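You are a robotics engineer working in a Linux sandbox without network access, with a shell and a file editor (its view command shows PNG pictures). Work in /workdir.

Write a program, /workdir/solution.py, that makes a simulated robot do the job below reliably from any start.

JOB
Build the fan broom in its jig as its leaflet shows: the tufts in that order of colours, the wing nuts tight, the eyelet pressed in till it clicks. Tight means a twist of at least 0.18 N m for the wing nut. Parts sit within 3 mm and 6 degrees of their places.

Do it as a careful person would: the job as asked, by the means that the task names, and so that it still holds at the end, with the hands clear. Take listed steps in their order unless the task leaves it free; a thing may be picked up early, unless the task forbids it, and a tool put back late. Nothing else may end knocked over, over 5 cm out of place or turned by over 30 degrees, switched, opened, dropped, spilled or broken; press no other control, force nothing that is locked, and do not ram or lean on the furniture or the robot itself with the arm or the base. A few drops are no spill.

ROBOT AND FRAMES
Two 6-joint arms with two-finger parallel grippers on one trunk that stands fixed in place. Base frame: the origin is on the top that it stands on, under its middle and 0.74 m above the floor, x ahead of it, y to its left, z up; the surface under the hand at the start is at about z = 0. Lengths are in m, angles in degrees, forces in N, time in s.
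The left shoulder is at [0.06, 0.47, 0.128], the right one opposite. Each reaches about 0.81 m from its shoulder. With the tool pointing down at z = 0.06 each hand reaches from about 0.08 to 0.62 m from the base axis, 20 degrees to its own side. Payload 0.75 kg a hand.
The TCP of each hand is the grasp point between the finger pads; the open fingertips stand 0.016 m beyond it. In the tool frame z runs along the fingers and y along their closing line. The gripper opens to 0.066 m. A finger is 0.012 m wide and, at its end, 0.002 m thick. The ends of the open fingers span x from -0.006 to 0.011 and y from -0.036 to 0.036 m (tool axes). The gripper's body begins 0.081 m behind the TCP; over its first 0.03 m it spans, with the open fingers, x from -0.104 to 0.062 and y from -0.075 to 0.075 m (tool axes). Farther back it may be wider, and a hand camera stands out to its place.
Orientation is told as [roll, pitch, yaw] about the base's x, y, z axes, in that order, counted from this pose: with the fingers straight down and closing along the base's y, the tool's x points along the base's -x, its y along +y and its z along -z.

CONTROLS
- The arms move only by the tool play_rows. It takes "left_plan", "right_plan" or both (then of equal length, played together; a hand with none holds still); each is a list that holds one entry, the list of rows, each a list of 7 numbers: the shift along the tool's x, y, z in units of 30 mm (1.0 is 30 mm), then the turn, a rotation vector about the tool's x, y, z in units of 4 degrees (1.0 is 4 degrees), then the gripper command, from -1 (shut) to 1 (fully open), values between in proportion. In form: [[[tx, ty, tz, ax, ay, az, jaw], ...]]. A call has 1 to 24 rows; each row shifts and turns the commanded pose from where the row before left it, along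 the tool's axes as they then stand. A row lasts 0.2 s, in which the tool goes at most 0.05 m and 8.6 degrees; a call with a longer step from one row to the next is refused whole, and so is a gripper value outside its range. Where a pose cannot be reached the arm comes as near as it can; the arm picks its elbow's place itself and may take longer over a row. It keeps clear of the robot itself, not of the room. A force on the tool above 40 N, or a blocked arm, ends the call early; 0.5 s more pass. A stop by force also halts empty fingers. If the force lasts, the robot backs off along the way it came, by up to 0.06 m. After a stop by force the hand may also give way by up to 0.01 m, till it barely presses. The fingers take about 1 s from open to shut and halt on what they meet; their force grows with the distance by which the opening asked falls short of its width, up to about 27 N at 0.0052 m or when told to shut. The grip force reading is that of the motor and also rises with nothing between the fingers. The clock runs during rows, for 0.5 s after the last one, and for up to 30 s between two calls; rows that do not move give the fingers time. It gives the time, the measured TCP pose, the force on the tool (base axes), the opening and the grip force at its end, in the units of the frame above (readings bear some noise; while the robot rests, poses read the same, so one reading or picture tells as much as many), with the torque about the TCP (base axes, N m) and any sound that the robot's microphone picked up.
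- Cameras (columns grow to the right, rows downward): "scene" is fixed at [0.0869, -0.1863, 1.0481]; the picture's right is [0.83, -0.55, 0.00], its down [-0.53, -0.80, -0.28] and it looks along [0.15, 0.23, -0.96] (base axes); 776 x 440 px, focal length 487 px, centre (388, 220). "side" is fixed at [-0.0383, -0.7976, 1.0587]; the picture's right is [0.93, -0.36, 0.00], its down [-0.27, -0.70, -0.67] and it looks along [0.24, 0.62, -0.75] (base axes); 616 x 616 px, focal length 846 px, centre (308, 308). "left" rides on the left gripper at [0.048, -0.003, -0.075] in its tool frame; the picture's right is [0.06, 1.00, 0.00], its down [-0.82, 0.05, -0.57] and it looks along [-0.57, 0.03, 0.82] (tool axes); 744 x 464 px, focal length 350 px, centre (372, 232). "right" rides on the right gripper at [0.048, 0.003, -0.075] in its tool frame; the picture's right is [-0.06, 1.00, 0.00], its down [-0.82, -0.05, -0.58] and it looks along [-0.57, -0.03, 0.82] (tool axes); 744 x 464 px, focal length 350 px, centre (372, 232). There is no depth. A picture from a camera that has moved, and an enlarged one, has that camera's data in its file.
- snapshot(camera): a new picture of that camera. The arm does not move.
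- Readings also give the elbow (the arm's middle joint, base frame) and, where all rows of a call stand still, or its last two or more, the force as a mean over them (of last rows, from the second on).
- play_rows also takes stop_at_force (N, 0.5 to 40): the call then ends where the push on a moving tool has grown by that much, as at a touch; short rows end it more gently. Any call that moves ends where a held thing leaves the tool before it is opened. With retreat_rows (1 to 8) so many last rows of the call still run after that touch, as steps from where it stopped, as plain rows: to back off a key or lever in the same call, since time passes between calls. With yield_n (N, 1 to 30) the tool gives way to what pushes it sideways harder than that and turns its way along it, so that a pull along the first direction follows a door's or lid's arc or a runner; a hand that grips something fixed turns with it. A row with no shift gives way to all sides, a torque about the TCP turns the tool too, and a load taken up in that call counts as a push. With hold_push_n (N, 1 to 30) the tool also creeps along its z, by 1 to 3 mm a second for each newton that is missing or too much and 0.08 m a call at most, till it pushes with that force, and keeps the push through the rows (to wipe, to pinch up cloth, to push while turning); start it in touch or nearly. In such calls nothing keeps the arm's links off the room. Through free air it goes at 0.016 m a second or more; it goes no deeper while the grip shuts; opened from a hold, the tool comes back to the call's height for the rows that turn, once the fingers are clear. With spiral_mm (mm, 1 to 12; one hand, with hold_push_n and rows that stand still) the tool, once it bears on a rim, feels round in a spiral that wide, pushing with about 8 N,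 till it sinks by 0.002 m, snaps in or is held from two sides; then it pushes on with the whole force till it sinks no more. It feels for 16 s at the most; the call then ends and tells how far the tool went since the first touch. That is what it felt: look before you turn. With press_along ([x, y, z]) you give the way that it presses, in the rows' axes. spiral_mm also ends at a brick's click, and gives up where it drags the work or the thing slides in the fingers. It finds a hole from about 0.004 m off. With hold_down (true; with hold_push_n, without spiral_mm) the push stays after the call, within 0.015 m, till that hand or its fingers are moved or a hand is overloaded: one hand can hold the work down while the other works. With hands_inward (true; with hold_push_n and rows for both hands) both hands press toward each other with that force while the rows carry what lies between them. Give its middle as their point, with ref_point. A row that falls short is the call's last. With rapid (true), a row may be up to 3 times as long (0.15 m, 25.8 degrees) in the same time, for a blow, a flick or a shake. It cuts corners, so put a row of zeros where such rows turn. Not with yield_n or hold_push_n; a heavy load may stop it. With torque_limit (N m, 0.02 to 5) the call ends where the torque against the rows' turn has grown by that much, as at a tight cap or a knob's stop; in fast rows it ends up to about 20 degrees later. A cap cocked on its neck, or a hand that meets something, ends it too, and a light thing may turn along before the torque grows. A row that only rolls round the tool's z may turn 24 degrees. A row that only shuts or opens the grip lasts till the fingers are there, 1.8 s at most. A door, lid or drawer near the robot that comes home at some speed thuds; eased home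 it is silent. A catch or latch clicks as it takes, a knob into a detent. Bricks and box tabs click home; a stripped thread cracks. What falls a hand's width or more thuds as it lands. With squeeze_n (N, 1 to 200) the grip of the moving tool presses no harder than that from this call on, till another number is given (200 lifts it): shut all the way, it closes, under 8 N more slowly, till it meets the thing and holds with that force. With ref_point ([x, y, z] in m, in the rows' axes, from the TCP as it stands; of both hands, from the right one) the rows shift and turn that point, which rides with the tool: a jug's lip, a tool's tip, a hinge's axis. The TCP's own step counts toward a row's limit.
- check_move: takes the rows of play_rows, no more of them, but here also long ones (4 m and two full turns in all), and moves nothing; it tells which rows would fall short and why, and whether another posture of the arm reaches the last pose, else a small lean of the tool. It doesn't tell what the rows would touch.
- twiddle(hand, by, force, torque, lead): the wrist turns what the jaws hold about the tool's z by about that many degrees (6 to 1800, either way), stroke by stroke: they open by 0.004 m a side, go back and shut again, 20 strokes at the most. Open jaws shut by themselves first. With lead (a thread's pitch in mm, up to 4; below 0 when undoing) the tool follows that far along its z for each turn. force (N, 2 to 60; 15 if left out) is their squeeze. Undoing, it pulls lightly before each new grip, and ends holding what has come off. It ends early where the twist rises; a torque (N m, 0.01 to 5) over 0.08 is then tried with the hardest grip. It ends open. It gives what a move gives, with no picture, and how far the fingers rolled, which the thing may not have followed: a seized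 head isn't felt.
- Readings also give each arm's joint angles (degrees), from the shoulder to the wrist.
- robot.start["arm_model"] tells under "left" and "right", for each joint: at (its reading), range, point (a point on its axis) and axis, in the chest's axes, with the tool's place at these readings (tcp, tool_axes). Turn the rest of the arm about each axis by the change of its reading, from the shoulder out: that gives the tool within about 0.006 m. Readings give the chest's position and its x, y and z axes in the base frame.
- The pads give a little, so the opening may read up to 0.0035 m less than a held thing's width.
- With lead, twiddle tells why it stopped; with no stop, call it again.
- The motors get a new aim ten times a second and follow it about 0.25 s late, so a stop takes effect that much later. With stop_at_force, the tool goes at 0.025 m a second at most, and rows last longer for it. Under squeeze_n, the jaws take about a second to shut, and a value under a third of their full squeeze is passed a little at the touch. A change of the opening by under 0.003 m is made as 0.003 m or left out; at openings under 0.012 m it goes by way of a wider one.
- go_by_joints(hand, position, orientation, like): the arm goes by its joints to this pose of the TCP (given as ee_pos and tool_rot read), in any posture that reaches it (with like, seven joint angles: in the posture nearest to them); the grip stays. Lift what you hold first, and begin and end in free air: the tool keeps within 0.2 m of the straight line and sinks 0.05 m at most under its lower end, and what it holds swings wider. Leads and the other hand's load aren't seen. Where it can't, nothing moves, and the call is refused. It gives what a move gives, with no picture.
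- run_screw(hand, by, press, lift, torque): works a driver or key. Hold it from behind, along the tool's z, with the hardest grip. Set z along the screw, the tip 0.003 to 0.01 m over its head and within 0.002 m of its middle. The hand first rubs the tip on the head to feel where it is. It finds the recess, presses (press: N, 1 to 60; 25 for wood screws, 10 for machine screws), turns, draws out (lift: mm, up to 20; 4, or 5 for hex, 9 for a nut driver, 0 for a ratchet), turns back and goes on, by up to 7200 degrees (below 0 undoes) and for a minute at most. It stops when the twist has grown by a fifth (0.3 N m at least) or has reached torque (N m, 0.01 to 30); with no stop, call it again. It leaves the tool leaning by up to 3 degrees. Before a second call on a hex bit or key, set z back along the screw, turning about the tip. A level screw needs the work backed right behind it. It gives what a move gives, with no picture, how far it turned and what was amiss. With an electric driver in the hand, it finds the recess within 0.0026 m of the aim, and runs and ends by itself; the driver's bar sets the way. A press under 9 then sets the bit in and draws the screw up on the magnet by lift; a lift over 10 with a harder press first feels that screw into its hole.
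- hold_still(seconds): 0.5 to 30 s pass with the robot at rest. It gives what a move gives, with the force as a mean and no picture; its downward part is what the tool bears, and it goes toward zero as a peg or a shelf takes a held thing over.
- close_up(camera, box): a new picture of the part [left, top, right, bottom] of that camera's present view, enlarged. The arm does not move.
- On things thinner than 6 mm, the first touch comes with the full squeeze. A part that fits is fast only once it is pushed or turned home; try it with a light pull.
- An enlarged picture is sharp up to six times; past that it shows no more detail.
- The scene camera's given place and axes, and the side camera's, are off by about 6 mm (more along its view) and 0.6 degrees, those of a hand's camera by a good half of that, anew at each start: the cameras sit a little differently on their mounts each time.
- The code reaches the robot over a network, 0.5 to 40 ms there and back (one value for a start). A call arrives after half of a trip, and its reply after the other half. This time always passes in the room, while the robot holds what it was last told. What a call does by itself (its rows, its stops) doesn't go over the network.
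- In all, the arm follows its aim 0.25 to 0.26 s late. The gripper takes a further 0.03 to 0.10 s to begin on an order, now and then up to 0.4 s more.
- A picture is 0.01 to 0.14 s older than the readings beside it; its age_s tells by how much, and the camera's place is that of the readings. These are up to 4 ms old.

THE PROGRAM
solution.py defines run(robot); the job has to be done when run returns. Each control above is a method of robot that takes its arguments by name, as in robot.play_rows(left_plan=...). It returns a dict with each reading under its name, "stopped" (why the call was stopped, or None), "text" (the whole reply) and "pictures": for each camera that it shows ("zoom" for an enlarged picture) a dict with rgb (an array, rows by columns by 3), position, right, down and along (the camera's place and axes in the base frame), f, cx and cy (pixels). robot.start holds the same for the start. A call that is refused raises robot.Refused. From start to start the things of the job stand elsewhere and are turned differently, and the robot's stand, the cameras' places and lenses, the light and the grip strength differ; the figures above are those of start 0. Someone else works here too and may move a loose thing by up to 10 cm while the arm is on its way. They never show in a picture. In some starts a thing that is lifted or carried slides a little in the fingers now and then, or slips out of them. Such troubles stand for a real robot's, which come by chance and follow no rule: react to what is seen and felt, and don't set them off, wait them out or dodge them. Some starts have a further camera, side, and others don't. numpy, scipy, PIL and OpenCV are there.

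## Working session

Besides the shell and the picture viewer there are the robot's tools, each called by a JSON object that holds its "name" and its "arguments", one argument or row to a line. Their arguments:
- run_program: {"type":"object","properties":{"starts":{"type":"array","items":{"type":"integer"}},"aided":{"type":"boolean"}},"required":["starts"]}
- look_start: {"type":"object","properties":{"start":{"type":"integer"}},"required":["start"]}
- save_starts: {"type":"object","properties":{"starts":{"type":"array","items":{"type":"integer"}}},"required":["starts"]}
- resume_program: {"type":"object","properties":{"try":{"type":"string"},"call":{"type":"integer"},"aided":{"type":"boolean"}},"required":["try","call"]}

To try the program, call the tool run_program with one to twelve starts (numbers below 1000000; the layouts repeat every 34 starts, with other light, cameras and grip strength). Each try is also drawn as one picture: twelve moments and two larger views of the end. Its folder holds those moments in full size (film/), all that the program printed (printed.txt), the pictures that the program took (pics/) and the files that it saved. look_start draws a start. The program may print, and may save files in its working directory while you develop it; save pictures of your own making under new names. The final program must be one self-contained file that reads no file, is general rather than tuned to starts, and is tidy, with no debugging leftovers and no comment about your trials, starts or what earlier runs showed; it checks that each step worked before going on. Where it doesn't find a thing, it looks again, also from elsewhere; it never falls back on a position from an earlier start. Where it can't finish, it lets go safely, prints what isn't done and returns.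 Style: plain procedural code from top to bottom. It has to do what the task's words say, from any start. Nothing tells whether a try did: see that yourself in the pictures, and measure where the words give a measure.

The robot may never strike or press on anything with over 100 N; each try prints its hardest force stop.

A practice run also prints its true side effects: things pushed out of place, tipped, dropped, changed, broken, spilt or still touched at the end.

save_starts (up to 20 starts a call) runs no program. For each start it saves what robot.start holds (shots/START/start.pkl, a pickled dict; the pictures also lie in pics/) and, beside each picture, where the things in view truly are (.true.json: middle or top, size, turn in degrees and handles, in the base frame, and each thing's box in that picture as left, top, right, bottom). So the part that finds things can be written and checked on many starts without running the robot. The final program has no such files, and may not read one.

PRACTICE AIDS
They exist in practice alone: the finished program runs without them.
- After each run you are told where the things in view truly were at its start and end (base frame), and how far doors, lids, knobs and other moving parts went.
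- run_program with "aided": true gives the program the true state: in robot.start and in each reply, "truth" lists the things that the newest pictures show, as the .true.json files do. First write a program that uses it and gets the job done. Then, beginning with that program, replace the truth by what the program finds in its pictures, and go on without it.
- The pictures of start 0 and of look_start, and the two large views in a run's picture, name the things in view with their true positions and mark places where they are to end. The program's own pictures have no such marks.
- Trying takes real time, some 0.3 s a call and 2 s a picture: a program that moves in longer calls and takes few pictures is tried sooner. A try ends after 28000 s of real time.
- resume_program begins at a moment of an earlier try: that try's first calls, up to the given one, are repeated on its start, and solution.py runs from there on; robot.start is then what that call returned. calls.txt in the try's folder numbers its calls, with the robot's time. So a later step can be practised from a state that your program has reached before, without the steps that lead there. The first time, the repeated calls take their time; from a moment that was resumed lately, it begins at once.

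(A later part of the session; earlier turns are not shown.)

```bash
cd /workdir; cat src/e_calib.py
```

```text
# ---------------------------------------------------------------- cameras and calibration

JIG_MIDDLE = shift(0, 83, 33)
SHEET = shift(z=5) @ turn('y', 30)
SHEET_CORNERS = np.array([(0, -210, 0), (0, 210, 0), (0, 210, 297), (0, -210, 297)], float)


def hide(pic, pose, corners, margin=0):
    """Leave out the part of the picture that this convex body covers."""
    pixels, depth = project(pic, corners, pose)
    if depth.min() > 3:
        hull = cv2.convexHull(np.clip(pixels, -3e4, 3e4).astype(np.int32))
        cv2.fillConvexPoly(pic['free'], hull, 0)
        cv2.polylines(pic['free'], [hull], True, 0, 2 * margin + 1)


def without(pic, bodies, margin):
    """The picture without what these convex bodies, and so many mm around them, cover."""
    pic = dict(pic, free=pic['free'].copy())
    for corners in bodies:
        hide(pic, np.eye(4), corners, round(margin * pic['f'] / norm(corners.mean(0) - pic['pose'][:3, 3])))
    return pic


def hide_fingers(pic, pose, width):
    for side in (1, -1):
        for corners in (np.vstack([FINGER_TIP, FINGER_NECK, FINGER_ROOT[4:] * (.7, .7, 1)]), FINGER_ROOT,
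                        block(-25, 22, 5, 75, -80, -55)):
            hide(pic, pose, (corners + (0, width / 2, 0)) * (1, side, 1), 4)


def prepare(camera, raw):
    """A picture with the best known pose of its camera."""
    pic = dict(lens_of(camera, raw), rgb=np.asarray(raw['rgb'], np.float32) * CAMERA[camera]['gains'], pose=eye(camera))
    if camera in HANDS:
        pic['tool'] = tool(camera)
        hide_fingers(pic, pic['tool'], ARM[camera]['width'])
    return pic


def eye(camera):
    """The camera's present pose."""
    return tool(camera) @ ARM[camera]['mount'] if camera in HANDS else CAMERA[camera]['pose']


def take(camera, box=None):
    """A new picture. An arm at rest may still creep, so its readings are renewed first."""
    if camera in HANDS:
        call('hold_still', seconds=.5)
    reply = call('snapshot', camera=camera) if box is None else call('close_up', camera=camera, box=box)
    return prepare(camera, next(iter(reply['pictures'].values())))


def take_close(camera, points, margin):
    """An enlarged picture of these points and the margin around them."""
    lens = dict(CAMERA[camera], pose=eye(camera))
    pixels, depth = project(lens, points)
    size = np.array(lens['free'].shape[::-1], float)
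    share = np.clip(((np.ptp(pixels, axis=0) + 2 * margin * lens['f'] / max(depth.min(), 20)) / size).max(), .25, 1)
    corner = np.clip((pixels.min(0) + pixels.max(0) - size * share) / 2, 0, size * (1 - share))
    return take(camera, np.r_[corner, corner + size * share].round().astype(int).tolist() if share < .9 else None)


def line_edges(model, pic, pose):
    """Like outline, for a model that is only a list of lines, with the same step of colour across each."""
    pixels = project(pic, model['points'], pose)[0]
    along = project(pic, model['points'] + .1 * model['tangents'], pose)[0] - pixels
    keep = np.flatnonzero(in_view(pic, pixels))
    normals = along[:, ::-1] * (1, -1) / (norm(along, axis=1)[:, None] + 1e-9)
    return keep, normals[keep], np.tile(model['step'], (len(keep), 1))


def line_model(lines, count, step):
    shares = np.linspace(.1, .9, count)[:, None]
    return dict(points=np.vstack([a + (b - a) * shares for a, b in lines]), step=step, rough=0.,
                tangents=np.vstack([np.tile((b - a) / norm(b - a), (count, 1)) for a, b in lines]))


def find_mount(hand):
    """Where the camera sits, from the outline of the open fingers."""
    lines = []
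    for side in (1, -1):
        tip, neck = ((corners + (0, ARM[hand]['width'] / 2, 0)) * (1, side, 1) for corners in (FINGER_TIP, FINGER_NECK))
        lines += [line[::side] for line in ((neck[2], tip[2]), (tip[1], tip[0]), (tip[0], neck[0]))]
    pic = take(hand)
    pic['free'][:] = 1
    pose, share = fit_model(line_model(lines, 16, (0, 0, -.6)), pic, pic['tool'], (4, 4, 5, .4, .4, .4),
                            (40, 25, 12, 6, 3), edges=line_edges)[:2]
    if share > .75:
        ARM[hand]['mount'] = inv(pose) @ pic['pose']
    return share > .75


def calibrate():
    """Fit the joints' offsets and the jig's place to all views of the jig."""
    def misfit(x):
        ROOM['jig'], ARM['left']['offsets'], ARM['right']['offsets'] = flat(*x[:3]), x[3:9], x[9:]
        rows = [(x - ROOM['first fit']) / (15, 15, 2, *[2, .7, .7, 2, 2, 2] * 2)]
        for hand, q, seen, spread in ROOM['views']:
            camera = forward(hand, q + ARM[hand]['offsets']) @ ARM[hand]['mount']
            rows.append(untwist(inv(ROOM['jig'] @ JIG_MIDDLE) @ camera @ seen @ JIG_MIDDLE) / spread)
        return np.concatenate(rows)

    ROOM['fit'] = least_squares(misfit, ROOM['fit'], loss='soft_l1', f_scale=2., max_nfev=12).x
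    misfit(ROOM['fit'])
    lay_out_room()


def bearing(hand, point):
    return np.degrees(np.arctan2(point[1] - shoulder(hand)[1], point[0] - shoulder(hand)[0]))


def is_free(hand, pose, room=15):
    q = joints_for(hand, pose)
    return q is not None and clearance(hand, q, ROOM['tall'] + ROOM['low'], bulk(hand)) > room


def view_pose(hand, point, range_, yaws, pitches):
    """The first free pose of the tool from which its camera has the point ahead of the fingers, at that range."""
    ray = np.array([0, -.23, 1])
    ahead, outward = apply(ARM[hand]['mount'], ray / norm(ray) * range_), flat(*point[:2], bearing(hand, point), point[2])
    poses = (outward @ turn('y', -leaning) @ pointing(yaw, pitch) @ shift(*-ahead)
             for leaning in (0, 10, 20, 30) for pitch in pitches for yaw in yaws)
    return next((pose for pose in poses if is_free(hand, pose)), None)


def look_from(hand, point, range_, turned, pitches=(0, 15, 30)):
    """Bring the hand's camera to see a point, with the hand turned by about so much; tells whether it can."""
    pose = view_pose(hand, point, range_, turned * np.array([1, .8, 1.3, .5, 1.6]), pitches)
    if pose is not None:
        take_turn(hand)
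        ARM[hand]['jaw'] = FULL_OPEN
        travel(hand, pose)
    return pose is not None


def views_of(point, range_, turns, count):
    """Bring a camera to see a point from so many sides, one after the other; gives its hand each time."""
    hands = sorted(HANDS, key=lambda hand: norm(point[:2] - shoulder(hand)[:2]) + 200 * is_parked(hand))
    return itertools.islice((hand for hand in hands for turned in turns if look_from(hand, point, range_, turned)), count)


def find_jig(pic):
    """The jig's pose in a picture of the whole table, or None."""
    guess, score = spot_jig(pic, (0, 800, -500, 500), range(-180, 180, 6))
    pic['free'] &= cv2.erode((pic['rgb'].max(2) > 60).astype(np.uint8), np.ones((3, 3)))
    reaches = (25, 18, 12, 7, 4, 3) if pic['camera'] in HANDS else (8, 5, 3, 2)
    doubt = (15, 15, 15, 4, 4, 5) if pic['camera'] in HANDS else (15, 15, 10, 1, 1, 5)
    pose, share, count = fit_model(ROOM['model'], pic, guess, doubt, reaches)[:3]
    return pose if score > .15 and share > .5 and count > 100 else None


def find_leaflet(pics):
    """Where the leaflet stands beside the jig: its white sheet is brighter than all around it."""
    rim = line_model(list(zip(SHEET_CORNERS, np.roll(SHEET_CORNERS, -1, 0))), 20, (0, 0, .25))
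    inward = np.cross((1, 0, 0), rim['tangents']) * 5
    poses = np.array([flat(x, y, yaw) for x in range(150, 240, 4) for y in range(-80, 280, 6) for yaw in range(-8, 9, 2)])
    score = np.zeros(len(poses))
    for pic in pics:
        light, sides = np.log(cv2.blur(pic['rgb'].min(2), (3, 3)) + 12), []
        for points in (rim['points'] + inward, rim['points'] - inward):
            moved = np.einsum('nij,kj->nki', poses, np.c_[apply(SHEET, points), np.ones(len(points))])[..., :3]
            pixels, depth = project(pic, moved, ROOM['jig'])
            sides.append(np.where(in_view(pic, pixels) & (depth > 20), sample(light, np.clip(pixels, -9, 9999)), np.nan))
        score += np.nansum(np.clip(sides[0] - sides[1], -.1, .25) * (sides[0] > np.median(light) - .3), 1)
    return poses[score.argmax()] if score.max() > 4 else None


def look_at_jig(hand, range_, turned, pitches):
    if not look_from(hand, apply(ROOM['jig'], [0, 70, 30]), range_, turned, pitches):
        return
    pic = take(hand)
    if any(view[0] == hand for view in ROOM['views']):
        seen, share, _, spread = fit_model(ROOM['model'], pic, ROOM['jig'], (15, 15, 15, 4, 4, 4), (25, 14, 7, 4, 3))[:4]
    else:
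        seen, share, spread = find_jig(dict(pic, free=pic['free'].copy())), 1., np.zeros(6)
    if seen is not None and share > .6:
        ROOM['views'].append((hand, ARM[hand]['q'], inv(pic['pose']) @ seen, np.hypot(3 * spread, [.5] * 3 + [.12] * 3)))
        calibrate()


def set_up(robot):
    """Find the jig and the leaflet, and learn how far the arms and their cameras are off."""
    ROOM.update({'robot': robot, 'views': [], 'heard': '', 'mistakes': [], 'misses': [], 'failed searches': 0,
                 'model': make_model(jig_solids(), 3), 'play': np.zeros(6), 'jig': flat(360, -90, 0), 'leaflet': shift(150, 95)})
    lay_out_room()
    for hand in HANDS:
        pose = read_pose(robot.start, hand)
        mount = inv(pose) @ given_pose(robot.start['pictures'][hand])
        ARM[hand].update({'q': inverse(hand, pose), 'sent': pose, 'offsets': np.zeros(6), 'mount': mount,
                          'joints': robot.start[hand + '_joint angles'], 'jaw': FULL_OPEN, 'width': FULL_OPEN,
                          'load': np.zeros((0, 4)), 'part': None})
    for camera, raw in robot.start['pictures'].items():
        CAMERA[camera] = dict(lens_of(camera, raw), gains=white_balance(raw), pose=given_pose(raw))
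    for hand in HANDS:
        resync(hand)
        park(hand)
        for angle in (0, 40, -40, 80):
            if angle:
                slide(hand, tool(hand) @ turn('z', angle))
            if find_mount(hand):
                break
        else:
            raise Trouble(f'the {hand} fingers were not recognised')
    ROOM['fixed'] = [camera for camera in robot.start['pictures'] if camera not in HANDS]
    pics = {camera: take(camera) for camera in ROOM['fixed']}
    seen = {camera: find_jig(pic) for camera, pic in pics.items()}
    seen = {camera: pose for camera, pose in seen.items() if pose is not None}
    for pose in list(seen.values())[:1]:
        ROOM['jig'] = flat(*pose[:2, 3], heading(pose))
    ROOM['fit'] = ROOM['first fit'] = np.r_[ROOM['jig'][:2, 3], heading(ROOM['jig']), np.zeros(12)]
    pics = [dict(pics[camera], pose=ROOM['jig'] @ inv(pose) @ pics[camera]['pose']) for camera, pose in seen.items()]
    leaflet = find_leaflet(pics)
    ROOM['leaflet'] = ROOM['leaflet'] if leaflet is None else leaflet
    lay_out_room()
    for hand in HANDS:
        for view in ((300, 0, (5, -5, -15)), (200, 80, (0, 15, 30)), (200, -80, (0, 15, 30)), (190, 0, (15, 0, -10))):
            look_at_jig(hand, *view)
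        if sum(view[0] == hand for view in ROOM['views']) < 2:
            raise Trouble(f'the {hand} camera did not find the jig')
        park(hand)
    for camera, pose in seen.items():
        CAMERA[camera]['pose'] = ROOM['jig'] @ inv(pose) @ CAMERA[camera]['pose']
```

```bash
cd /workdir; cat src/f_search.py
```

```text
# ---------------------------------------------------------------- recognising the parts

SHAPES = {'clamp': clamp_solids, 'washer': washer_solids, 'nut': nut_solids, 'eyelet': eyelet_solids}
MIDDLE = {'tuft': (0, 31, 0), 'clamp': (0, 101, 4.5), 'washer': (0, 0, 1.3), 'nut': (0, 0, 10), 'eyelet': (0, 0, 14)}
METAL = ('washer', 'nut', 'eyelet')
# The ways a part can rest on a level face, each with the span of headings over which it looks different.
RESTS = {'tuft': [(shift(0, -31, 7), 360)], 'clamp': [(shift(0, -101), 360)], 'washer': [(np.eye(4), 1)],
         'nut': [(np.eye(4), 180), *((shift(0, 10, 7) @ turn('x', 90) @ turn('z', rolled), 360) for rolled in (0, -16, 16)),
                 (shift(z=5.9) @ turn('x', 115) @ shift(z=-10), 360)],
         'eyelet': [(np.eye(4), 1), (shift(0, 14, 11.5) @ turn('x', 90), 360), (shift(z=21) @ turn('x', 180), 1),
                    (shift(z=11.2) @ turn('x', 67) @ shift(z=-14), 360)]}
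# The ways a washer can lean on a wall.
LEANS = [(shift(z=11 * np.sin(np.radians(angle))) @ turn('x', angle), 360) for angle in (24, 40)]


def make_part(kind, colour=None, seat=None):
    solids = tuft_solids(colour) if kind == 'tuft' else SHAPES[kind]()
    model = make_model(solids, *{'tuft': (2, DULL, .5), 'clamp': (3, DULL)}.get(kind, [1]))
    pieces = {'tuft': [corners for corners, _ in solids], 'clamp': arc(73, 129, 54, 0, 9, 4)}.get(kind, [model['corners']])
    return dict(kind=kind, colour=colour, solids=solids, model=model, pieces=pieces, seat=seat,
                pose=None, last=None, done=False, fast=kind not in ('nut', 'eyelet'), off=0., pushes=0, moves=0)


def middle_of(part, pose=None):
    return apply(part['pose'] if pose is None else pose, MIDDLE[part['kind']])


def alike(part, pose):
    """The poses in which the part looks the same as in this one."""
    step = {'washer': 15, 'eyelet': 15, 'nut': 180}.get(part['kind'], 360)
    return [pose @ turn('z', angle) for angle in range(0, 360, step)]


def hulls(parts):
    return [faces(apply(part['pose'], piece)) for part in parts if part['pose'] is not None for piece in part['pieces']]


def seated(kind):
    return [part for part in PARTS if part['done'] and part['kind'] == kind]


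def floors(point, radius):
    """The heights of the level faces within this radius of a point, the highest first."""
    stock = [solid for solid in ROOM['fittings'] if solid_top(solid) > HANDLE_TOP - 1] + hulls(seated('tuft'))
    levels = (CLAMP_TOP, hulls(seated('clamp'))), (HANDLE_TOP + 2.5, stock), (12, ROOM['fittings'])
    return [z for z, solids in levels if solids and distance(solids, np.array([(*point[:2], z - 3)]))[0] < radius] + [0]


def floor_of(part, pose):
    """The height of the face that the part lies on in this pose."""
    lowest = apply(pose, part['model']['corners'])[:, 2].min()
    return min(floors(middle_of(part, pose), 7), key=lambda floor: abs(floor - lowest))


def is_by_straw(point):
    """Whether a point is at the straw of a seated tuft, whose tips are easily taken for metal."""
    return any(norm(apply(part['pose'], (0, 145, 0))[:2] - point[:2]) < 55 for part in seated('tuft'))


def is_open_floor(point, floor):
    """Whether a part at this point can lie on this floor: on the topmost one there, or under the straw."""
    return floor in floors(point, 7)[:1 + is_by_straw(point)]


def solid_top(solid):
    return -solid[solid[:, 2].argmax(), 3]


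def without_twins(pic, part):
    """The picture without the seated parts that have this part's colour."""
    colour = part['solids'][0][1]
    return without(pic, [apply(other['pose'], corners) for other in PARTS if other['done']
                         for corners, material in other['solids'] if material == colour], 2)


def on_level(pic, pixels, height):
    """Where the rays through these pixels meet the level plane at this height."""
    rays = np.c_[(pixels - pic['centre']) / pic['f'], np.ones(len(pixels))] @ pic['pose'][:3, :3].T
    return pic['pose'][:3, 3] + rays * (height - pic['pose'][2, 3]) / rays[:, 2:]


def edge_field(rgb, seen, softness):
    """Each cell's edge as a complex number: up to 1 long, at twice the angle of the edge's normal."""
    down, across = np.gradient(np.log(cv2.GaussianBlur(rgb, (0, 0), .6) + 12), axis=(0, 1))
    field = ((across + 1j * down) ** 2).sum(2)
    return field / (np.abs(field) + softness ** 2) * cv2.erode(seen.astype(np.uint8), np.ones((3, 3)))


def standouts(pic, area, height):
    """Small grey things with edges in many directions, the plainest first."""
    rgb, seen, places = top_view(pic, area, height, 2)
    field = edge_field(rgb, seen, .08) * likeness(cv2.GaussianBlur(rgb, (0, 0), 1), STEEL, .12)
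    size, real, imaginary = (cv2.GaussianBlur(np.float32(a), (0, 0), 4) for a in (np.abs(field), field.real, field.imag))
    score = size - np.hypot(real, imaginary)
    peaks = (score == cv2.dilate(score, np.ones((13, 13)))) & (score > .08)
    return places[peaks][np.argsort(-score[peaks])]


def match_outline(pic, model, poses, middle, radius, extent, cell):
    """For each pose, the best match of the model's outline with the picture, shifted by up to the radius, as (score, pose)."""
    steps, half, whole = round(radius / cell), round(extent / cell), dict(pic, free=np.ones_like(pic['free']))
    area = np.repeat(middle[:2], 2) + np.tile((-steps - half, steps + half + .5), 2) * cell
    field, size = edge_field(*top_view(pic, area, middle[2], cell)[:2], .04), 2 * steps + 1
    for pose in poses:
        shown, normals, _ = outline(model, whole, pose)
        if len(shown) > 10:
            pixels = project(pic, model['points'][shown], pose)[0]
            at, ahead = ((on_level(pic, p, middle[2]) - middle) @ (1, 1j, 0) / cell for p in (pixels, pixels + normals[:, ::-1] * (1, -1)))
            columns, rows = (np.clip(a.round(), -half, half).astype(int) + half for a in (at.real, at.imag))
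            weights = -np.exp(-2j * np.angle(ahead - at)) / len(shown)
            score = sum((field[v:v + size, u:u + size] * w).real for u, v, w in zip(columns, rows, weights))
            v, u = np.unravel_index(score.argmax(), score.shape)
            yield score[v, u], shift((u - steps) * cell, (v - steps) * cell) @ pose


def spot_metal(pic, part, point, radius, rests, levels=()):
    """The best match of a metal part near this point in each rest, on its floor or at these levels, as (score, pose)."""
    for floor, (rest, span) in itertools.product(levels or floors(point, radius + 12), rests):
        middle = on_level(pic, project(pic, point[None])[0], floor + 8)[0]
        poses = (flat(*middle[:2], yaw, floor) @ rest for yaw in range(0, span, 10))
        matches = match_outline(pic, part['model'], poses, middle, radius, 28, .5 if pic['camera'] in HANDS else 1)
        yield max((match for match in matches if levels or is_open_floor(middle_of(part, match[1]), floor)),
                  key=lambda match: match[0], default=(0., None))


def spot_coloured(pic, part, area, floor=0):
    """Matches of a tuft's binding or of the clamp by their colour, as (score, pose), the best first."""
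    colour, rest, cell = part['solids'][0][1], RESTS[part['kind']][0][0], 2.5
    coloured = [corners for corners, material in part['solids'] if material == colour]
    radius = norm(apply(rest, np.vstack(coloured))[:, :2], axis=1).max() + 14
    rgb, seen, places = top_view(pic, np.add(area, np.array([-1, 1, -1, 1]) * radius), floor + 8, cell)

    def stencil(yaw):
        inner = paint(coloured, turn('z', yaw) @ rest, radius, cell)
        around = cv2.dilate(inner, np.ones((9, 9))) - cv2.dilate(inner, np.ones((3, 3)))
        inner = cv2.erode(inner, np.ones((2, 2)))
        return [inner / inner.sum() - around / around.sum()]

    score, yaws = best_matches([np.where(seen, likeness(rgb, colour, .17), .35)], stencil, range(0, 360, 5))
    score *= ((places[..., :2] >= area[::2]) & (places[..., :2] <= area[1::2])).all(2)
    while score.max() > .35:
        peak = np.unravel_index(score.argmax(), score.shape)
        yield score[peak], facing([pic], part, flat(*places[peak][:2], yaws[peak], floor) @ rest)
        score[norm(places - places[peak], axis=2) < radius] = 0


def straw_at(pic, pose):
    """How much the picture looks like straw, in colour and grain, where a tuft in this pose has its straw."""
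    x, y = np.meshgrid(np.arange(-12, 12.1, .75), np.arange(64, 110, 1.5))
    pixels = project(pic, np.stack([x, y, np.full(x.shape, 3.)], -1), pose)[0]
    seen = cv2.erode(in_view(pic, pixels).astype(np.uint8), np.ones((3, 3))) > 0
    if (seen & (np.abs(x) < 4)).sum() < 30:
        return .6
    rgb = sample(pic['rgb'], np.clip(pixels, -9, 9999))
    along, across = np.minimum(np.abs(np.gradient(np.log(rgb.mean(2) + 12))), .15)
    return 20 * (across - along)[seen].mean() + likeness(rgb, STRAW, .08)[seen & (np.abs(x) < 4)].mean()


def fit_part(pic, part, guess, doubt, tilt=1., height=2.5):
    """A part's pose fitted to the picture, and the share of its outline that fits."""
    middle = middle_of(part, guess)
    reaches = np.array((2, 1.2, .6, .3, 0)) * doubt * pic['f'] / project(pic, middle)[1]
    doubts = doubt, doubt, height, tilt, tilt, 2 * doubt
    pose, share, count = fit_model(part['model'], pic, guess, doubts, reaches, shift(*middle))[:3]
    return pose, share * (count > 20)


def guesses_near(pic, part, middle, floor, radius):
    """Poses, if any, in which a part on this floor would look as the picture does about this point."""
    if part['kind'] in METAL:
        return [pose for score, pose in spot_metal(pic, part, middle, radius, RESTS[part['kind']], [floor]) if score > .25]
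    area = np.repeat(middle[:2], 2) + np.tile((-radius, radius), 2)
    return [pose for _, pose in itertools.islice(spot_coloured(without_twins(pic, part), part, area, floor), 1)]


def facing(pics, part, pose, margin=0.):
    """The pose, or the same binding with the straw at its other end if the pictures show that by such a margin."""
    flipped = pose @ flat(0, 62, 180)
    return flipped if part['kind'] == 'tuft' and sum(straw_at(pic, flipped) - straw_at(pic, pose) for pic in pics) > margin else pose


def fit_coloured(pic, part, guess, **doubts):
    """The pose of a tuft or the clamp that lies about where it is guessed, or None."""
    middle, rest = middle_of(part, guess), RESTS[part['kind']][0][0]
    floor = middle[2] - middle_of(part, rest)[2]
    guesses = [shift(*middle_of(part, spot)) @ turn('z', wrap(heading(spot) - heading(guess), 180 if part['kind'] == 'tuft' else 360))
               @ shift(*-middle) @ guess for spot in guesses_near(pic, part, middle, floor, 20)]
    pose, share = max((fit_part(pic, part, pose, 4, **doubts) for pose in guesses + [guess]), key=lambda fit: fit[1])
    return facing([pic], part, pose, .3 * (floor > 8)) if share > .5 else None


def fit_both(pics, part, pose):
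    """A part's pose in any attitude, fitted to pictures from different sides, and the share of its outline that fits."""
    points = part['model']['points'][::7]
    for doubt in (5, 3, 1.5):
        fits = [fit_part(pic, part, pose, doubt, 2 * doubt, doubt) for pic in pics]

        def misfit(vector):
            return np.ravel([(project(pic, points, pose @ twist(vector))[0] - project(pic, points, fit)[0]) * share / pic['f']
                             for pic, (fit, share) in zip(pics, fits)])

        pose = pose @ twist(least_squares(misfit, np.zeros(6), max_nfev=6).x)
    return pose, np.mean([fit_part(pic, part, pose, .7, .5, .5)[1] for pic in pics])


def fit_fallen(pics, part):
    """The pose of a part that may lie on something, at any height and lean, near where it was taken to lie; or None."""
    middle, radius = middle_of(part), 20 if part['kind'] in METAL else 60
    guesses = [pose for pic in pics for floor in (0, 12, 23, 34, 45) for pose in guesses_near(pic, part, middle, floor, radius)]
    pose, share = max((fit_both(pics, part, guess) for guess in [part['pose']] + guesses), key=lambda fit: fit[1])
    if part['kind'] == 'tuft':
        pose = facing(pics, part, pose @ turn('y', np.degrees(np.arctan2(pose[2, 0], pose[2, 2]))))
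    return pose if share > .45 else None


def rest_near(part, pose):
    """The pose with the height and lean of the rest that it is near, or None."""
    floor = floor_of(part, pose)
    for (rest, _), same in itertools.product(RESTS[part['kind']], alike(part, pose)):
        place = same @ inv(rest)
        if place[2, 2] > .991 and -8 < place[2, 3] - floor < 6:
            return flat(*(middle_of(part, pose)[:2]), heading(place), floor) @ rest


def levelled(part, pose):
    """The rest that the pose is near; else the part leans on something, perhaps with its low side on the floor."""
    rest, height = rest_near(part, pose), apply(pose, part['model']['corners'])[:, 2].min() - floor_of(part, pose)
    return shift(z=-height * (height < 3)) @ pose if rest is None else rest


def refit(pic, part, doubts, tilt):
    """The best fit of a part about its known pose, as (pose, share). How one leans on something is known only roughly."""
    middle, leaning = shift(*middle_of(part)), rest_near(part, part['pose']) is None
    tips = [(0, 0)] + [polar(10, angle) for angle in range(0, 360, 60) if leaning]
    guesses = [middle @ twist([0, 0, 0, *tip, 0]) @ inv(middle) @ part['pose'] for tip in tips]
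    return max((fit_part(pic, part, guess, doubt, max(tilt, 3 * leaning)) for guess in guesses for doubt in doubts),
               key=lambda fit: fit[1])


def is_dark(pic, part, pose):
    """Whether the part is much darker than what lies around it, as the eyelet is."""
    corners, middle = apply(pose, part['model']['corners']), middle_of(part, pose)
    inner, outer = (sample(pic['rgb'], project(pic, points[None])[0]).mean(2)
                    for points in (middle + (corners - middle) * .8, np.c_[circle(32, middle[:2], 32), np.zeros(32)]))
    return np.median(inner) < .5 * np.median(outer)


def fit_metal(pic, part, point, radius, rests, tilt=1., levels=()):
    """The fits of a metal part near this point in about these rests, as (score, kind, pose)."""
    matches = list(spot_metal(pic, part, point, radius, rests, levels))
    top = max(score for score, _ in matches)
    for score, pose in matches:
        if score > max(.3, top - .15) and is_dark(pic, part, pose) == (part['kind'] == 'eyelet'):
            pose, share = fit_part(pic, part, pose, 2, tilt)
            yield top + share - .15 * (part['kind'] == 'washer'), part['kind'], pose


def recognise(pic, point, radius, parts):
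    """Which of these metal parts is near this point, as (score, kind, pose); a score under 1 means none."""
    kinds, fits = {part['kind']: part for part in parts}, [(0., None, None)]
    for kind, part in kinds.items():
        fits += fit_metal(pic, part, point, radius, RESTS[kind])
    if 'washer' in kinds and max(fit[0] for fit in fits) < 1.05 and distance(ROOM['fittings'], point[None])[0] < 25:
        fits += (fit for fit in fit_metal(pic, kinds['washer'], point, radius, LEANS, 8, (0, 12))
                 if distance(ROOM['fittings'], apply(fit[2], [(0, 11, 0)]))[0] < 5)
    return max(fits, key=lambda fit: fit[0])


# ---------------------------------------------------------------- searching the table

def table_cells():
    """Points of the table top where a part can lie."""
    x, y = np.meshgrid(np.arange(-90, ROOM['jig'][0, 3] + 380, 20.), ROOM['jig'][1, 3] + np.arange(-535, 710, 20.))
    cells = np.c_[x.ravel(), y.ravel(), np.full(x.size, 9.)]
    reached = np.min([norm(cells[:, :2] - shoulder(hand)[:2], axis=1) for hand in HANDS], 0) < 740
    return cells[reached & (distance(ROOM['tall'], cells) > 0)]


def in_sight(lens, points, solids):
    """Which points the camera sees well, from above and past these solids."""
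    pixels, depth = project(lens, points)
    rays = lens['pose'][:3, 3] - points
    good = in_view(lens, pixels) & (depth > 20) & (norm(rays[:, :2], axis=1) < 1.2 * rays[:, 2])
    for share in (0, .05, .12, .25, .5):
        good[good] = distance(solids, points[good] + rays[good] * share) > 0
    return good


def scan(camera, cells):
    """Take a picture and enter the missing parts that it shows among these cells."""
    pic = take(camera)
    screens = ROOM['tall'] + [faces(arm_hull(hand)) for hand in HANDS if hand != camera]
    shown = in_sight(pic, cells, screens)
    if not shown.any():
        return
    area = np.c_[cells[shown, :2].min(0) - 15, cells[shown, :2].max(0) + 15].ravel()

    def is_new(point):
        known = hulls(part for part in PARTS if not part['done'])
        return (norm(cells[:, :2] - point[:2], axis=1).min() < 25 and in_sight(pic, point[None], screens)[0]
                and (not known or distance(known, point[None])[0] > 2))

    def is_mistaken(point, kind):
        return sum(norm(point[:2] - place[:2]) < 12 for what, place in ROOM['mistakes'] if what == kind) > (camera in HANDS)

    def enter(score, kind, pose):
        for part in missing(kind)[:1]:
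            middle = middle_of(part, pose)
            if score > 1.05 + .25 * is_by_straw(middle) and is_new(middle) and (score > 1.5 or not is_mistaken(middle, kind)):
                part['pose'] = levelled(part, pose)

    for part in sorted(missing('clamp', 'tuft'), key=lambda part: part['kind']):
        spots = ((pose, middle_of(part, pose)) for score, pose in spot_coloured(without_twins(pic, part), part, area) if score > .5)
        part['pose'] = next((pose for pose, middle in spots if is_new(middle) and not is_mistaken(middle, part['kind'])), None)
    closes, doubtful = [], []
    for point in list(filter(is_new, standouts(pic, area, 9)))[:40]:
        if missing(*METAL) and is_new(point):
            around = point + prism(circle(32, corners=4), 0, 0)
            if not any(is_framed(close, project(close, around)[0]).all() for close in closes):
                closes.append(without_twins(take_close(camera, around, 8), missing(*METAL)[0]))
            close = max(closes, key=lambda close: is_framed(close, project(close, around)[0]).sum())
            doubtful.append(recognise(close, point, 14, missing(*METAL)))
            if doubtful[-1][0] > 1.4:
                enter(*doubtful.pop())
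    for match in sorted(doubtful, key=lambda match: -match[0]):
        enter(*match)


def missing(*kinds):
    return [part for part in PARTS if part['pose'] is None and part['kind'] in kinds]


def sweep(cells, height):
    """Bring a hand's camera over these cells, view by view, from other sides than in a search that failed; gives that hand each time."""
    views, turns = [], ((0, 90, -90), (90,), (-90,), (0,))[ROOM['failed searches'] % 4]
    for hand in HANDS:
        lens = dict(CAMERA[hand], pose=ARM[hand]['mount'], free=CAMERA[hand]['free'].copy())
        hide_fingers(lens, np.eye(4), FULL_OPEN)
        lens['free'] = cv2.erode(lens['free'], np.ones((61, 61)), borderValue=0)
        for angle, radius, turned, pitch in itertools.product(range(-60, 125, 15), (220, 320, 420, 500), turns, (0, 22)):
            pose = flat(*shoulder(hand)[:2], angle * SIGN[hand], height) @ shift(radius) @ pointing(turned, pitch)
            if is_free(hand, pose, 25):
                views.append((hand, pose, in_sight(dict(lens, pose=pose @ ARM[hand]['mount']), cells, ROOM['tall'])))
    left, chosen = np.ones(len(cells), bool), []
    while views:
        hand, pose, seen = views.pop(np.argmax([(view[2] & left).sum() for view in views]))
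        if (seen & left).sum() < 4:
            break
        if is_allowed(hand, joints_for(hand, pose)):
            left &= ~seen
            chosen.append((hand, pose))
    for hand in sorted(HANDS, key=lambda hand: (hand == 'left') != bool(missing('tuft'))):
        for pose in [pose for who, pose in chosen if who == hand]:
            ARM[hand]['jaw'] = FULL_OPEN
            take_turn(hand)
            travel(hand, pose)
            yield hand


def cameras(near):
    """Ever new views as (camera, cells): around where a part was lost, if one was, then from the fixed cameras, then all over."""
    cells = table_cells()
    if near is None:
        cells = cells[distance(ROOM['low'][1:], cells) > 0]
    else:
        yield from ((hand, cells) for hand in sweep(cells[norm(cells[:, :2] - near[:2], axis=1) < 135], 170))
    for hand in HANDS:
        park(hand)
    yield from ((camera, cells) for camera in ROOM['fixed'])
    yield from ((hand, cells) for hand in sweep(cells, 260))


def search(parts, near=None):
    """Look till these parts are found; tells whether they are."""
    for camera, cells in cameras(near) if ROOM['failed searches'] < 5 else ():
        scan(camera, cells)
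        if all(part['pose'] is not None for part in parts):
            return True
    ROOM['failed searches'] += 1
    ROOM['mistakes'] = []
    return False
```

```bash
cd /workdir; cat src/g_plan.py
```

```text
# ---------------------------------------------------------------- choosing holds and resting places

DETOUR = 4.


def make_hold(pose, point, width, spare, cost, seats):
    """A way to hold a part: the tool's pose on it, and the point that the fingers press on."""
    return dict(pose=pose, pinch=apply(inv(pose), point), width=width, opening=min(FULL_OPEN, width + 2 * spare),
                cost=cost, seats=seats, touches=False)


def grip(point, depth, width, spare, yaw, pitch, roll=0, cost=0., seats=True):
    """A hold with the fingertips so deep beyond the point."""
    pose = shift(*point) @ pointing(yaw, pitch, roll) @ shift(-TIP[0], 0, depth - TIP[2])
    return make_hold(pose, point, width, spare, cost + (roll / 12) ** 2, seats)


def low_grip(pose, point, across, floor, width, spare, pitch, cost=0., seats=True):
    """A hold across a flat part that lies in this pose, with the lower corner of the fingertips on or near the floor."""
    pinch, slope, side = apply(pose, point), np.radians(abs(pitch)), 1 if pitch >= 0 else -1
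    lowest = pinch[2] - abs((pose @ across)[2, 0]) * width / 2 - 5.5
    height = min(3.5, pinch[2] - floor + .4)
    beside = (min(10, height / np.tan(slope + .01)) - height / np.tan(1.29 - slope)) / 2
    touches = lowest < floor + 4
    corner = flat(*pinch[:2], heading(pose @ across) + 90, floor + .4 if touches else lowest) @ shift(side * beside)
    on_part = inv(pose) @ corner @ pointing(0, pitch) @ shift(5 * side - TIP[0], 0, -TIP[2])
    return dict(make_hold(on_part, point, width, spare, cost, seats), touches=touches)


HOLDS = {
    'tuft': [grip((0, along, 0), depth, 13.8, spare, yaw, pitch, roll, cost + 1.5 * (yaw > 0), along > 40)
             for along, depth, spare, cost in ((48, 3.5, 5.5, 0), (54, 2.5, 2.5, 4), (12, 2.5, 2.5, 6), (70, 2.5, 2.5, 12))
             for yaw in (90, -90) for pitch in range(-30, 31, 10) for roll in (-16, -8, 0, 8, 16)],
    'clamp': [grip((*polar(101, angle), 4.5), 2.5, 56, 5, yaw - angle, pitch, cost=abs(angle) / 4)
              for angle in (0, -20, 20) for yaw in (0, 180) for pitch in range(-18, 19, 6)],
    'washer': [grip((0, 0, 1.3), 3, 22, 6, 90, pitch, cost=.3 * (pitch < 0)) for pitch in range(-24, 41, 8)]
    + [low_grip(np.eye(4), (0, 0, 1.3), np.eye(4), 0, 22, spare, pitch, cost=12 - spare)
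       for spare in (6, 2.5) for pitch in range(-16, 33, 8)],
    'nut': [grip((0, 0, 5), 2.5, 14, 7, 0, pitch) for pitch in range(-25, 26, 5)],
    'eyelet': [grip((0, 0, 14 if 115 < pitch < 245 else 17), 3, 23, spare, 90, pitch, cost=6 - spare, seats=abs(pitch) < 45)
               for spare in (6, 2.5) for pitch in [*range(-40, 41, 8), *range(50, 311, 10)]]}
TIPPING = {'nut': 20, 'eyelet': 10}


def hub_grip(pose, spare, yaw, pitch, roll):
    """A hold on the ends of a lying nut's hub, with only a corner of the fingertips; a whole one would wedge between the wings."""
    corner = flat(*apply(pose, (0, 0, 6))[:2], heading(pose) + yaw, apply(pose, (0, 0, 4.5))[2] + 1.7) @ shift(np.sign(pitch))
    on_part = inv(pose) @ corner @ pointing(0, pitch, roll) @ shift(5 * np.sign(pitch) - TIP[0], 0, -TIP[2])
    return make_hold(on_part, (0, 0, 4.5), 10, spare, 5 - spare + (roll / 8) ** 2, False)


def holds_of(part, pose):
    """The holds on a part in this pose. A nut can also be taken by both wing tips or, as it lies, by the ends of its hub."""
    if part['kind'] != 'nut':
        return HOLDS[part['kind']]
    floor = floor_of(part, pose)
    tips = [low_grip(pose, (0, 0, 16), turn('y', flip), floor, 36, spare, pitch, 7 - spare, False)
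            for flip in (0, 180) for pitch in range(-50, 51, 5) for spare in (7, 3)]
    hubs = [hub_grip(pose, *way) for way in itertools.product((4.5, 3), (0, 180), (-32, -24, 24, 32), (-10, 0, 10))]
    return HOLDS['nut'] + tips + hubs * int(lean(pose) > 45)


def obstacles(other_than, give=0.):
    """The jig and all the parts but one; the fingers may push those aside by so much."""
    return ROOM['fittings'] + [solid + (0, 0, 0, give) for solid in hulls(part for part in PARTS if part is not other_than)]


def seated_hulls(parts):
    """The room that these parts will take up in the jig."""
    return hulls(dict(part, pose=ROOM['jig'] @ part['seat']) for part in parts)


def room_at(pose, opening, solids):
    """The least room about the gripper in this pose; a fingertip that would land on something leaves none at all."""
    body = distance(solids, apply(pose, BODY[:, :3])) - 1.2 * BODY[:, 3]
    points, away = finger_points(opening)[:, :3], gaps(solids, apply(pose, [(0, 0, -20)]))[0]
    fingers = distance([solid for solid, gap in zip(solids, away) if gap < away.min() + 60], apply(pose, points))
    return min(body.min(), fingers.min()) if fingers[points[:, 2] > TIP[2] - 1].min() > .3 else -np.inf


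def effort(hand, pose, opening, solids):
    """How awkward it is to work at this pose of the tool, and to come and go; infinite where it cannot be done."""
    joints = []
    for stop in (pose, shift(z=HOVER) @ pose, stand_off(pose)):
        joints.append(joints_for(hand, stop))
        if joints[-1] is None:
            return np.inf
    if (np.minimum(joints - JOINT_LOW, JOINT_HIGH - joints)[:, [0, 3, 4, 5]] < 3).any() or max(q[2] for q in joints) > 158:
        return np.inf
    points = np.vstack([BODY, finger_points(opening)])
    heights = apply(pose, points[:, :3])[:, 2] - points[:, 3]
    near = room_at(pose, opening, solids) if heights.min() > .1 else -np.inf
    far = min(heights[:len(BODY)].min(), clearance(hand, joints[0], ROOM['tall'], points)) if near > -2 else 0
    if far < 6:
        return np.inf
    stretch = max(0, 60 - min(q[2] for q in joints)) / 14
    tightness = 36 / (max(near, 0) + 1.5) ** 2 + 10 * max(-near, 0) + 20 / far
    misses = sum(np.exp(-norm(untwist(inv(pose) @ missed)) / 30) for who, missed in ROOM['misses'] if who == hand)
    return (lean(pose) / 20) ** 2 + stretch ** 2 + tightness + (max(abs(q[5]) for q in joints) / 160) ** 8 + 8 * misses


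def easiest(grasps, poses, solids, bound=np.inf):
    """The cheapest of some (cost, hand, hold) at one of some (cost, pose) of the part, as (cost, hand, hold, pose)."""
    best = (bound, None, None, None)
    for cost, hand, hold, *_ in grasps:
        for extra, pose in poses:
            down = -pose[2, :3] @ hold['pose'][:3, 2]
            if down > .5 and cost + extra + 16 * (1 - down) < best[0]:
                total = cost + extra + effort(hand, pose @ hold['pose'], hold['opening'], solids)
                if total < best[0] and is_allowed(hand, joints_for(hand, pose @ hold['pose'])):
                    best = total, hand, hold, pose
    return best


def usable(holds, poses, solids):
    """Each hand and hold that can be used at one of these poses of the part, as (cost, hand, hold, pose), easiest first."""
    found = [easiest([(hold['cost'], hand, hold)], [(0, pose) for pose in poses], solids) for hand in HANDS for hold in holds]
    return sorted((grasp for grasp in found if grasp[1]), key=lambda grasp: grasp[0])


def footprint(part, pose):
    """Points low and at the straw's height over all of the table that the part covers in this pose."""
    cells = np.argwhere(paint(part['pieces'], shift(*-pose[:3, 3]) @ pose, 180, 6))[:, ::-1]
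    return prism((cells - 30) * 6. + pose[:2, 3], 5, 27)


def is_in_the_way(part):
    """Whether the parts that go in before this one would overhang it or hem it in."""
    before = seated_hulls(itertools.takewhile(lambda other: other is not part, PARTS))
    if part['pose'] is None or not before or distance(before, middle_of(part)[None])[0] > 150:
        return False
    now, later = ([grasp[0] for grasp in usable(holds_of(part, part['pose']), alike(part, part['pose']), solids)] + [99]
                  for solids in (obstacles(part), obstacles(part) + before))
    return later[0] > now[0] + 1.5 or distance(before, footprint(part, part['pose'])).min() < 10


def resting_places(part, hands, near, solids):
    """Poses in which the part can be put down on the table, free of all else and handy for these hands."""
    cells, solids = table_cells(), solids + ROOM['tall']
    room = distance(solids, cells)
    reach = np.array([norm(cells[:, :2] - shoulder(hand)[:2], axis=1) for hand in hands])
    cost = (np.maximum(reach - 470, 0) + np.maximum(280 - reach, 0)).sum(0) / 30 + norm(cells - near, axis=1) / 200
    cost = np.where((room > 30) & (cells[:, 0] > 40), cost + 250 / np.maximum(room, 1), np.inf)
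    spots = 0
    while cost.min() < np.inf and spots < 12:
        spot = cells[cost.argmin()]
        poses = [flat(*spot[:2], yaw) @ rest for rest, span in RESTS[part['kind']][:2] for yaw in range(0, span, 20)]
        poses = [pose for pose in poses if distance(solids, footprint(part, pose)).min() > 10]
        cost[norm(cells - spot, axis=1) < (45 if poses else 5)] = np.inf
        spots += bool(poses)
        yield from poses


def releases(part, rest):
    """The (cost, pose) in which the part can be let go so that it comes to this rest."""
    most = TIPPING.get(part['kind'], 0) * (lean(rest) < 1)
    return [((tip / 8) ** 2, shift(z=7 * np.sin(np.radians(abs(tip)))) @ pose @ turn('x', tip))
            for tip in sorted(range(-most, most + 1, 5), key=abs) for pose in alike(part, rest)]


def onward_cost(part, rest, gives, solids, bound):
    """What it costs to go on from a rest: to the seat, or else by a hold from the part's top, which can set it upright."""
    poses, later = [(0, pose) for pose in alike(part, rest)], gives[0][0] + 3 * DETOUR * (1 + part['moves'])
    cost = easiest(gives[:40], poses, solids, bound)[0]
    holds = [hold for hold in holds_of(part, rest) if hold['pose'][2, 2] < -.55] if cost > later else []
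    return easiest([(later + hold['cost'], hand, hold) for hand in HANDS for hold in holds], poses, solids, cost)[0]


def plan(part, seats, aside=False):
    """The next move of a part, straight to a seat or to a rest from which that is easier; None if there is none.

    Gives the hand, the hold, the part's pose as that hold counts it, the pose to bring it to, and whether that is a seat.
    """
    solids, holds = obstacles(part), holds_of(part, part['pose'])
    takes = next(filter(None, (usable(holds, alike(part, part['pose']), obstacles(part, give)) for give in (0, 1.5, 3))), None)
    gives = usable([hold for hold in holds if hold['seats']], seats, solids)
    if not gives:
        raise Trouble(f'the seat of the {part["kind"]} is blocked or out of reach')
    if not takes:
        return None
    best = min(((take[0] + give[0] - take[2]['cost'], *take[1:], give[3], True) for take in takes for give in gives
                if take[1] == give[1] and take[2] is give[2] and not aside), key=lambda move: move[0], default=(np.inf,))
    least = DETOUR + takes[0][0] + gives[0][0]
    later = solids + seated_hulls(PARTS)
    for rest in resting_places(part, {takes[0][1], gives[0][1]}, middle_of(part), later) if best[0] > least + 2 else ():
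        bound = best[0] - DETOUR - takes[0][0]
        onward = onward_cost(part, rest, gives, later, bound)
        if onward >= bound:
            continue
        cost, hand, hold, release = easiest(takes, releases(part, rest), solids, best[0] - DETOUR - onward)
        if hand:
            start = next(take[3] for take in takes if take[1] == hand and take[2] is hold)
            best = DETOUR + onward + cost, hand, hold, start, release, False
    return best[1:] or None
```

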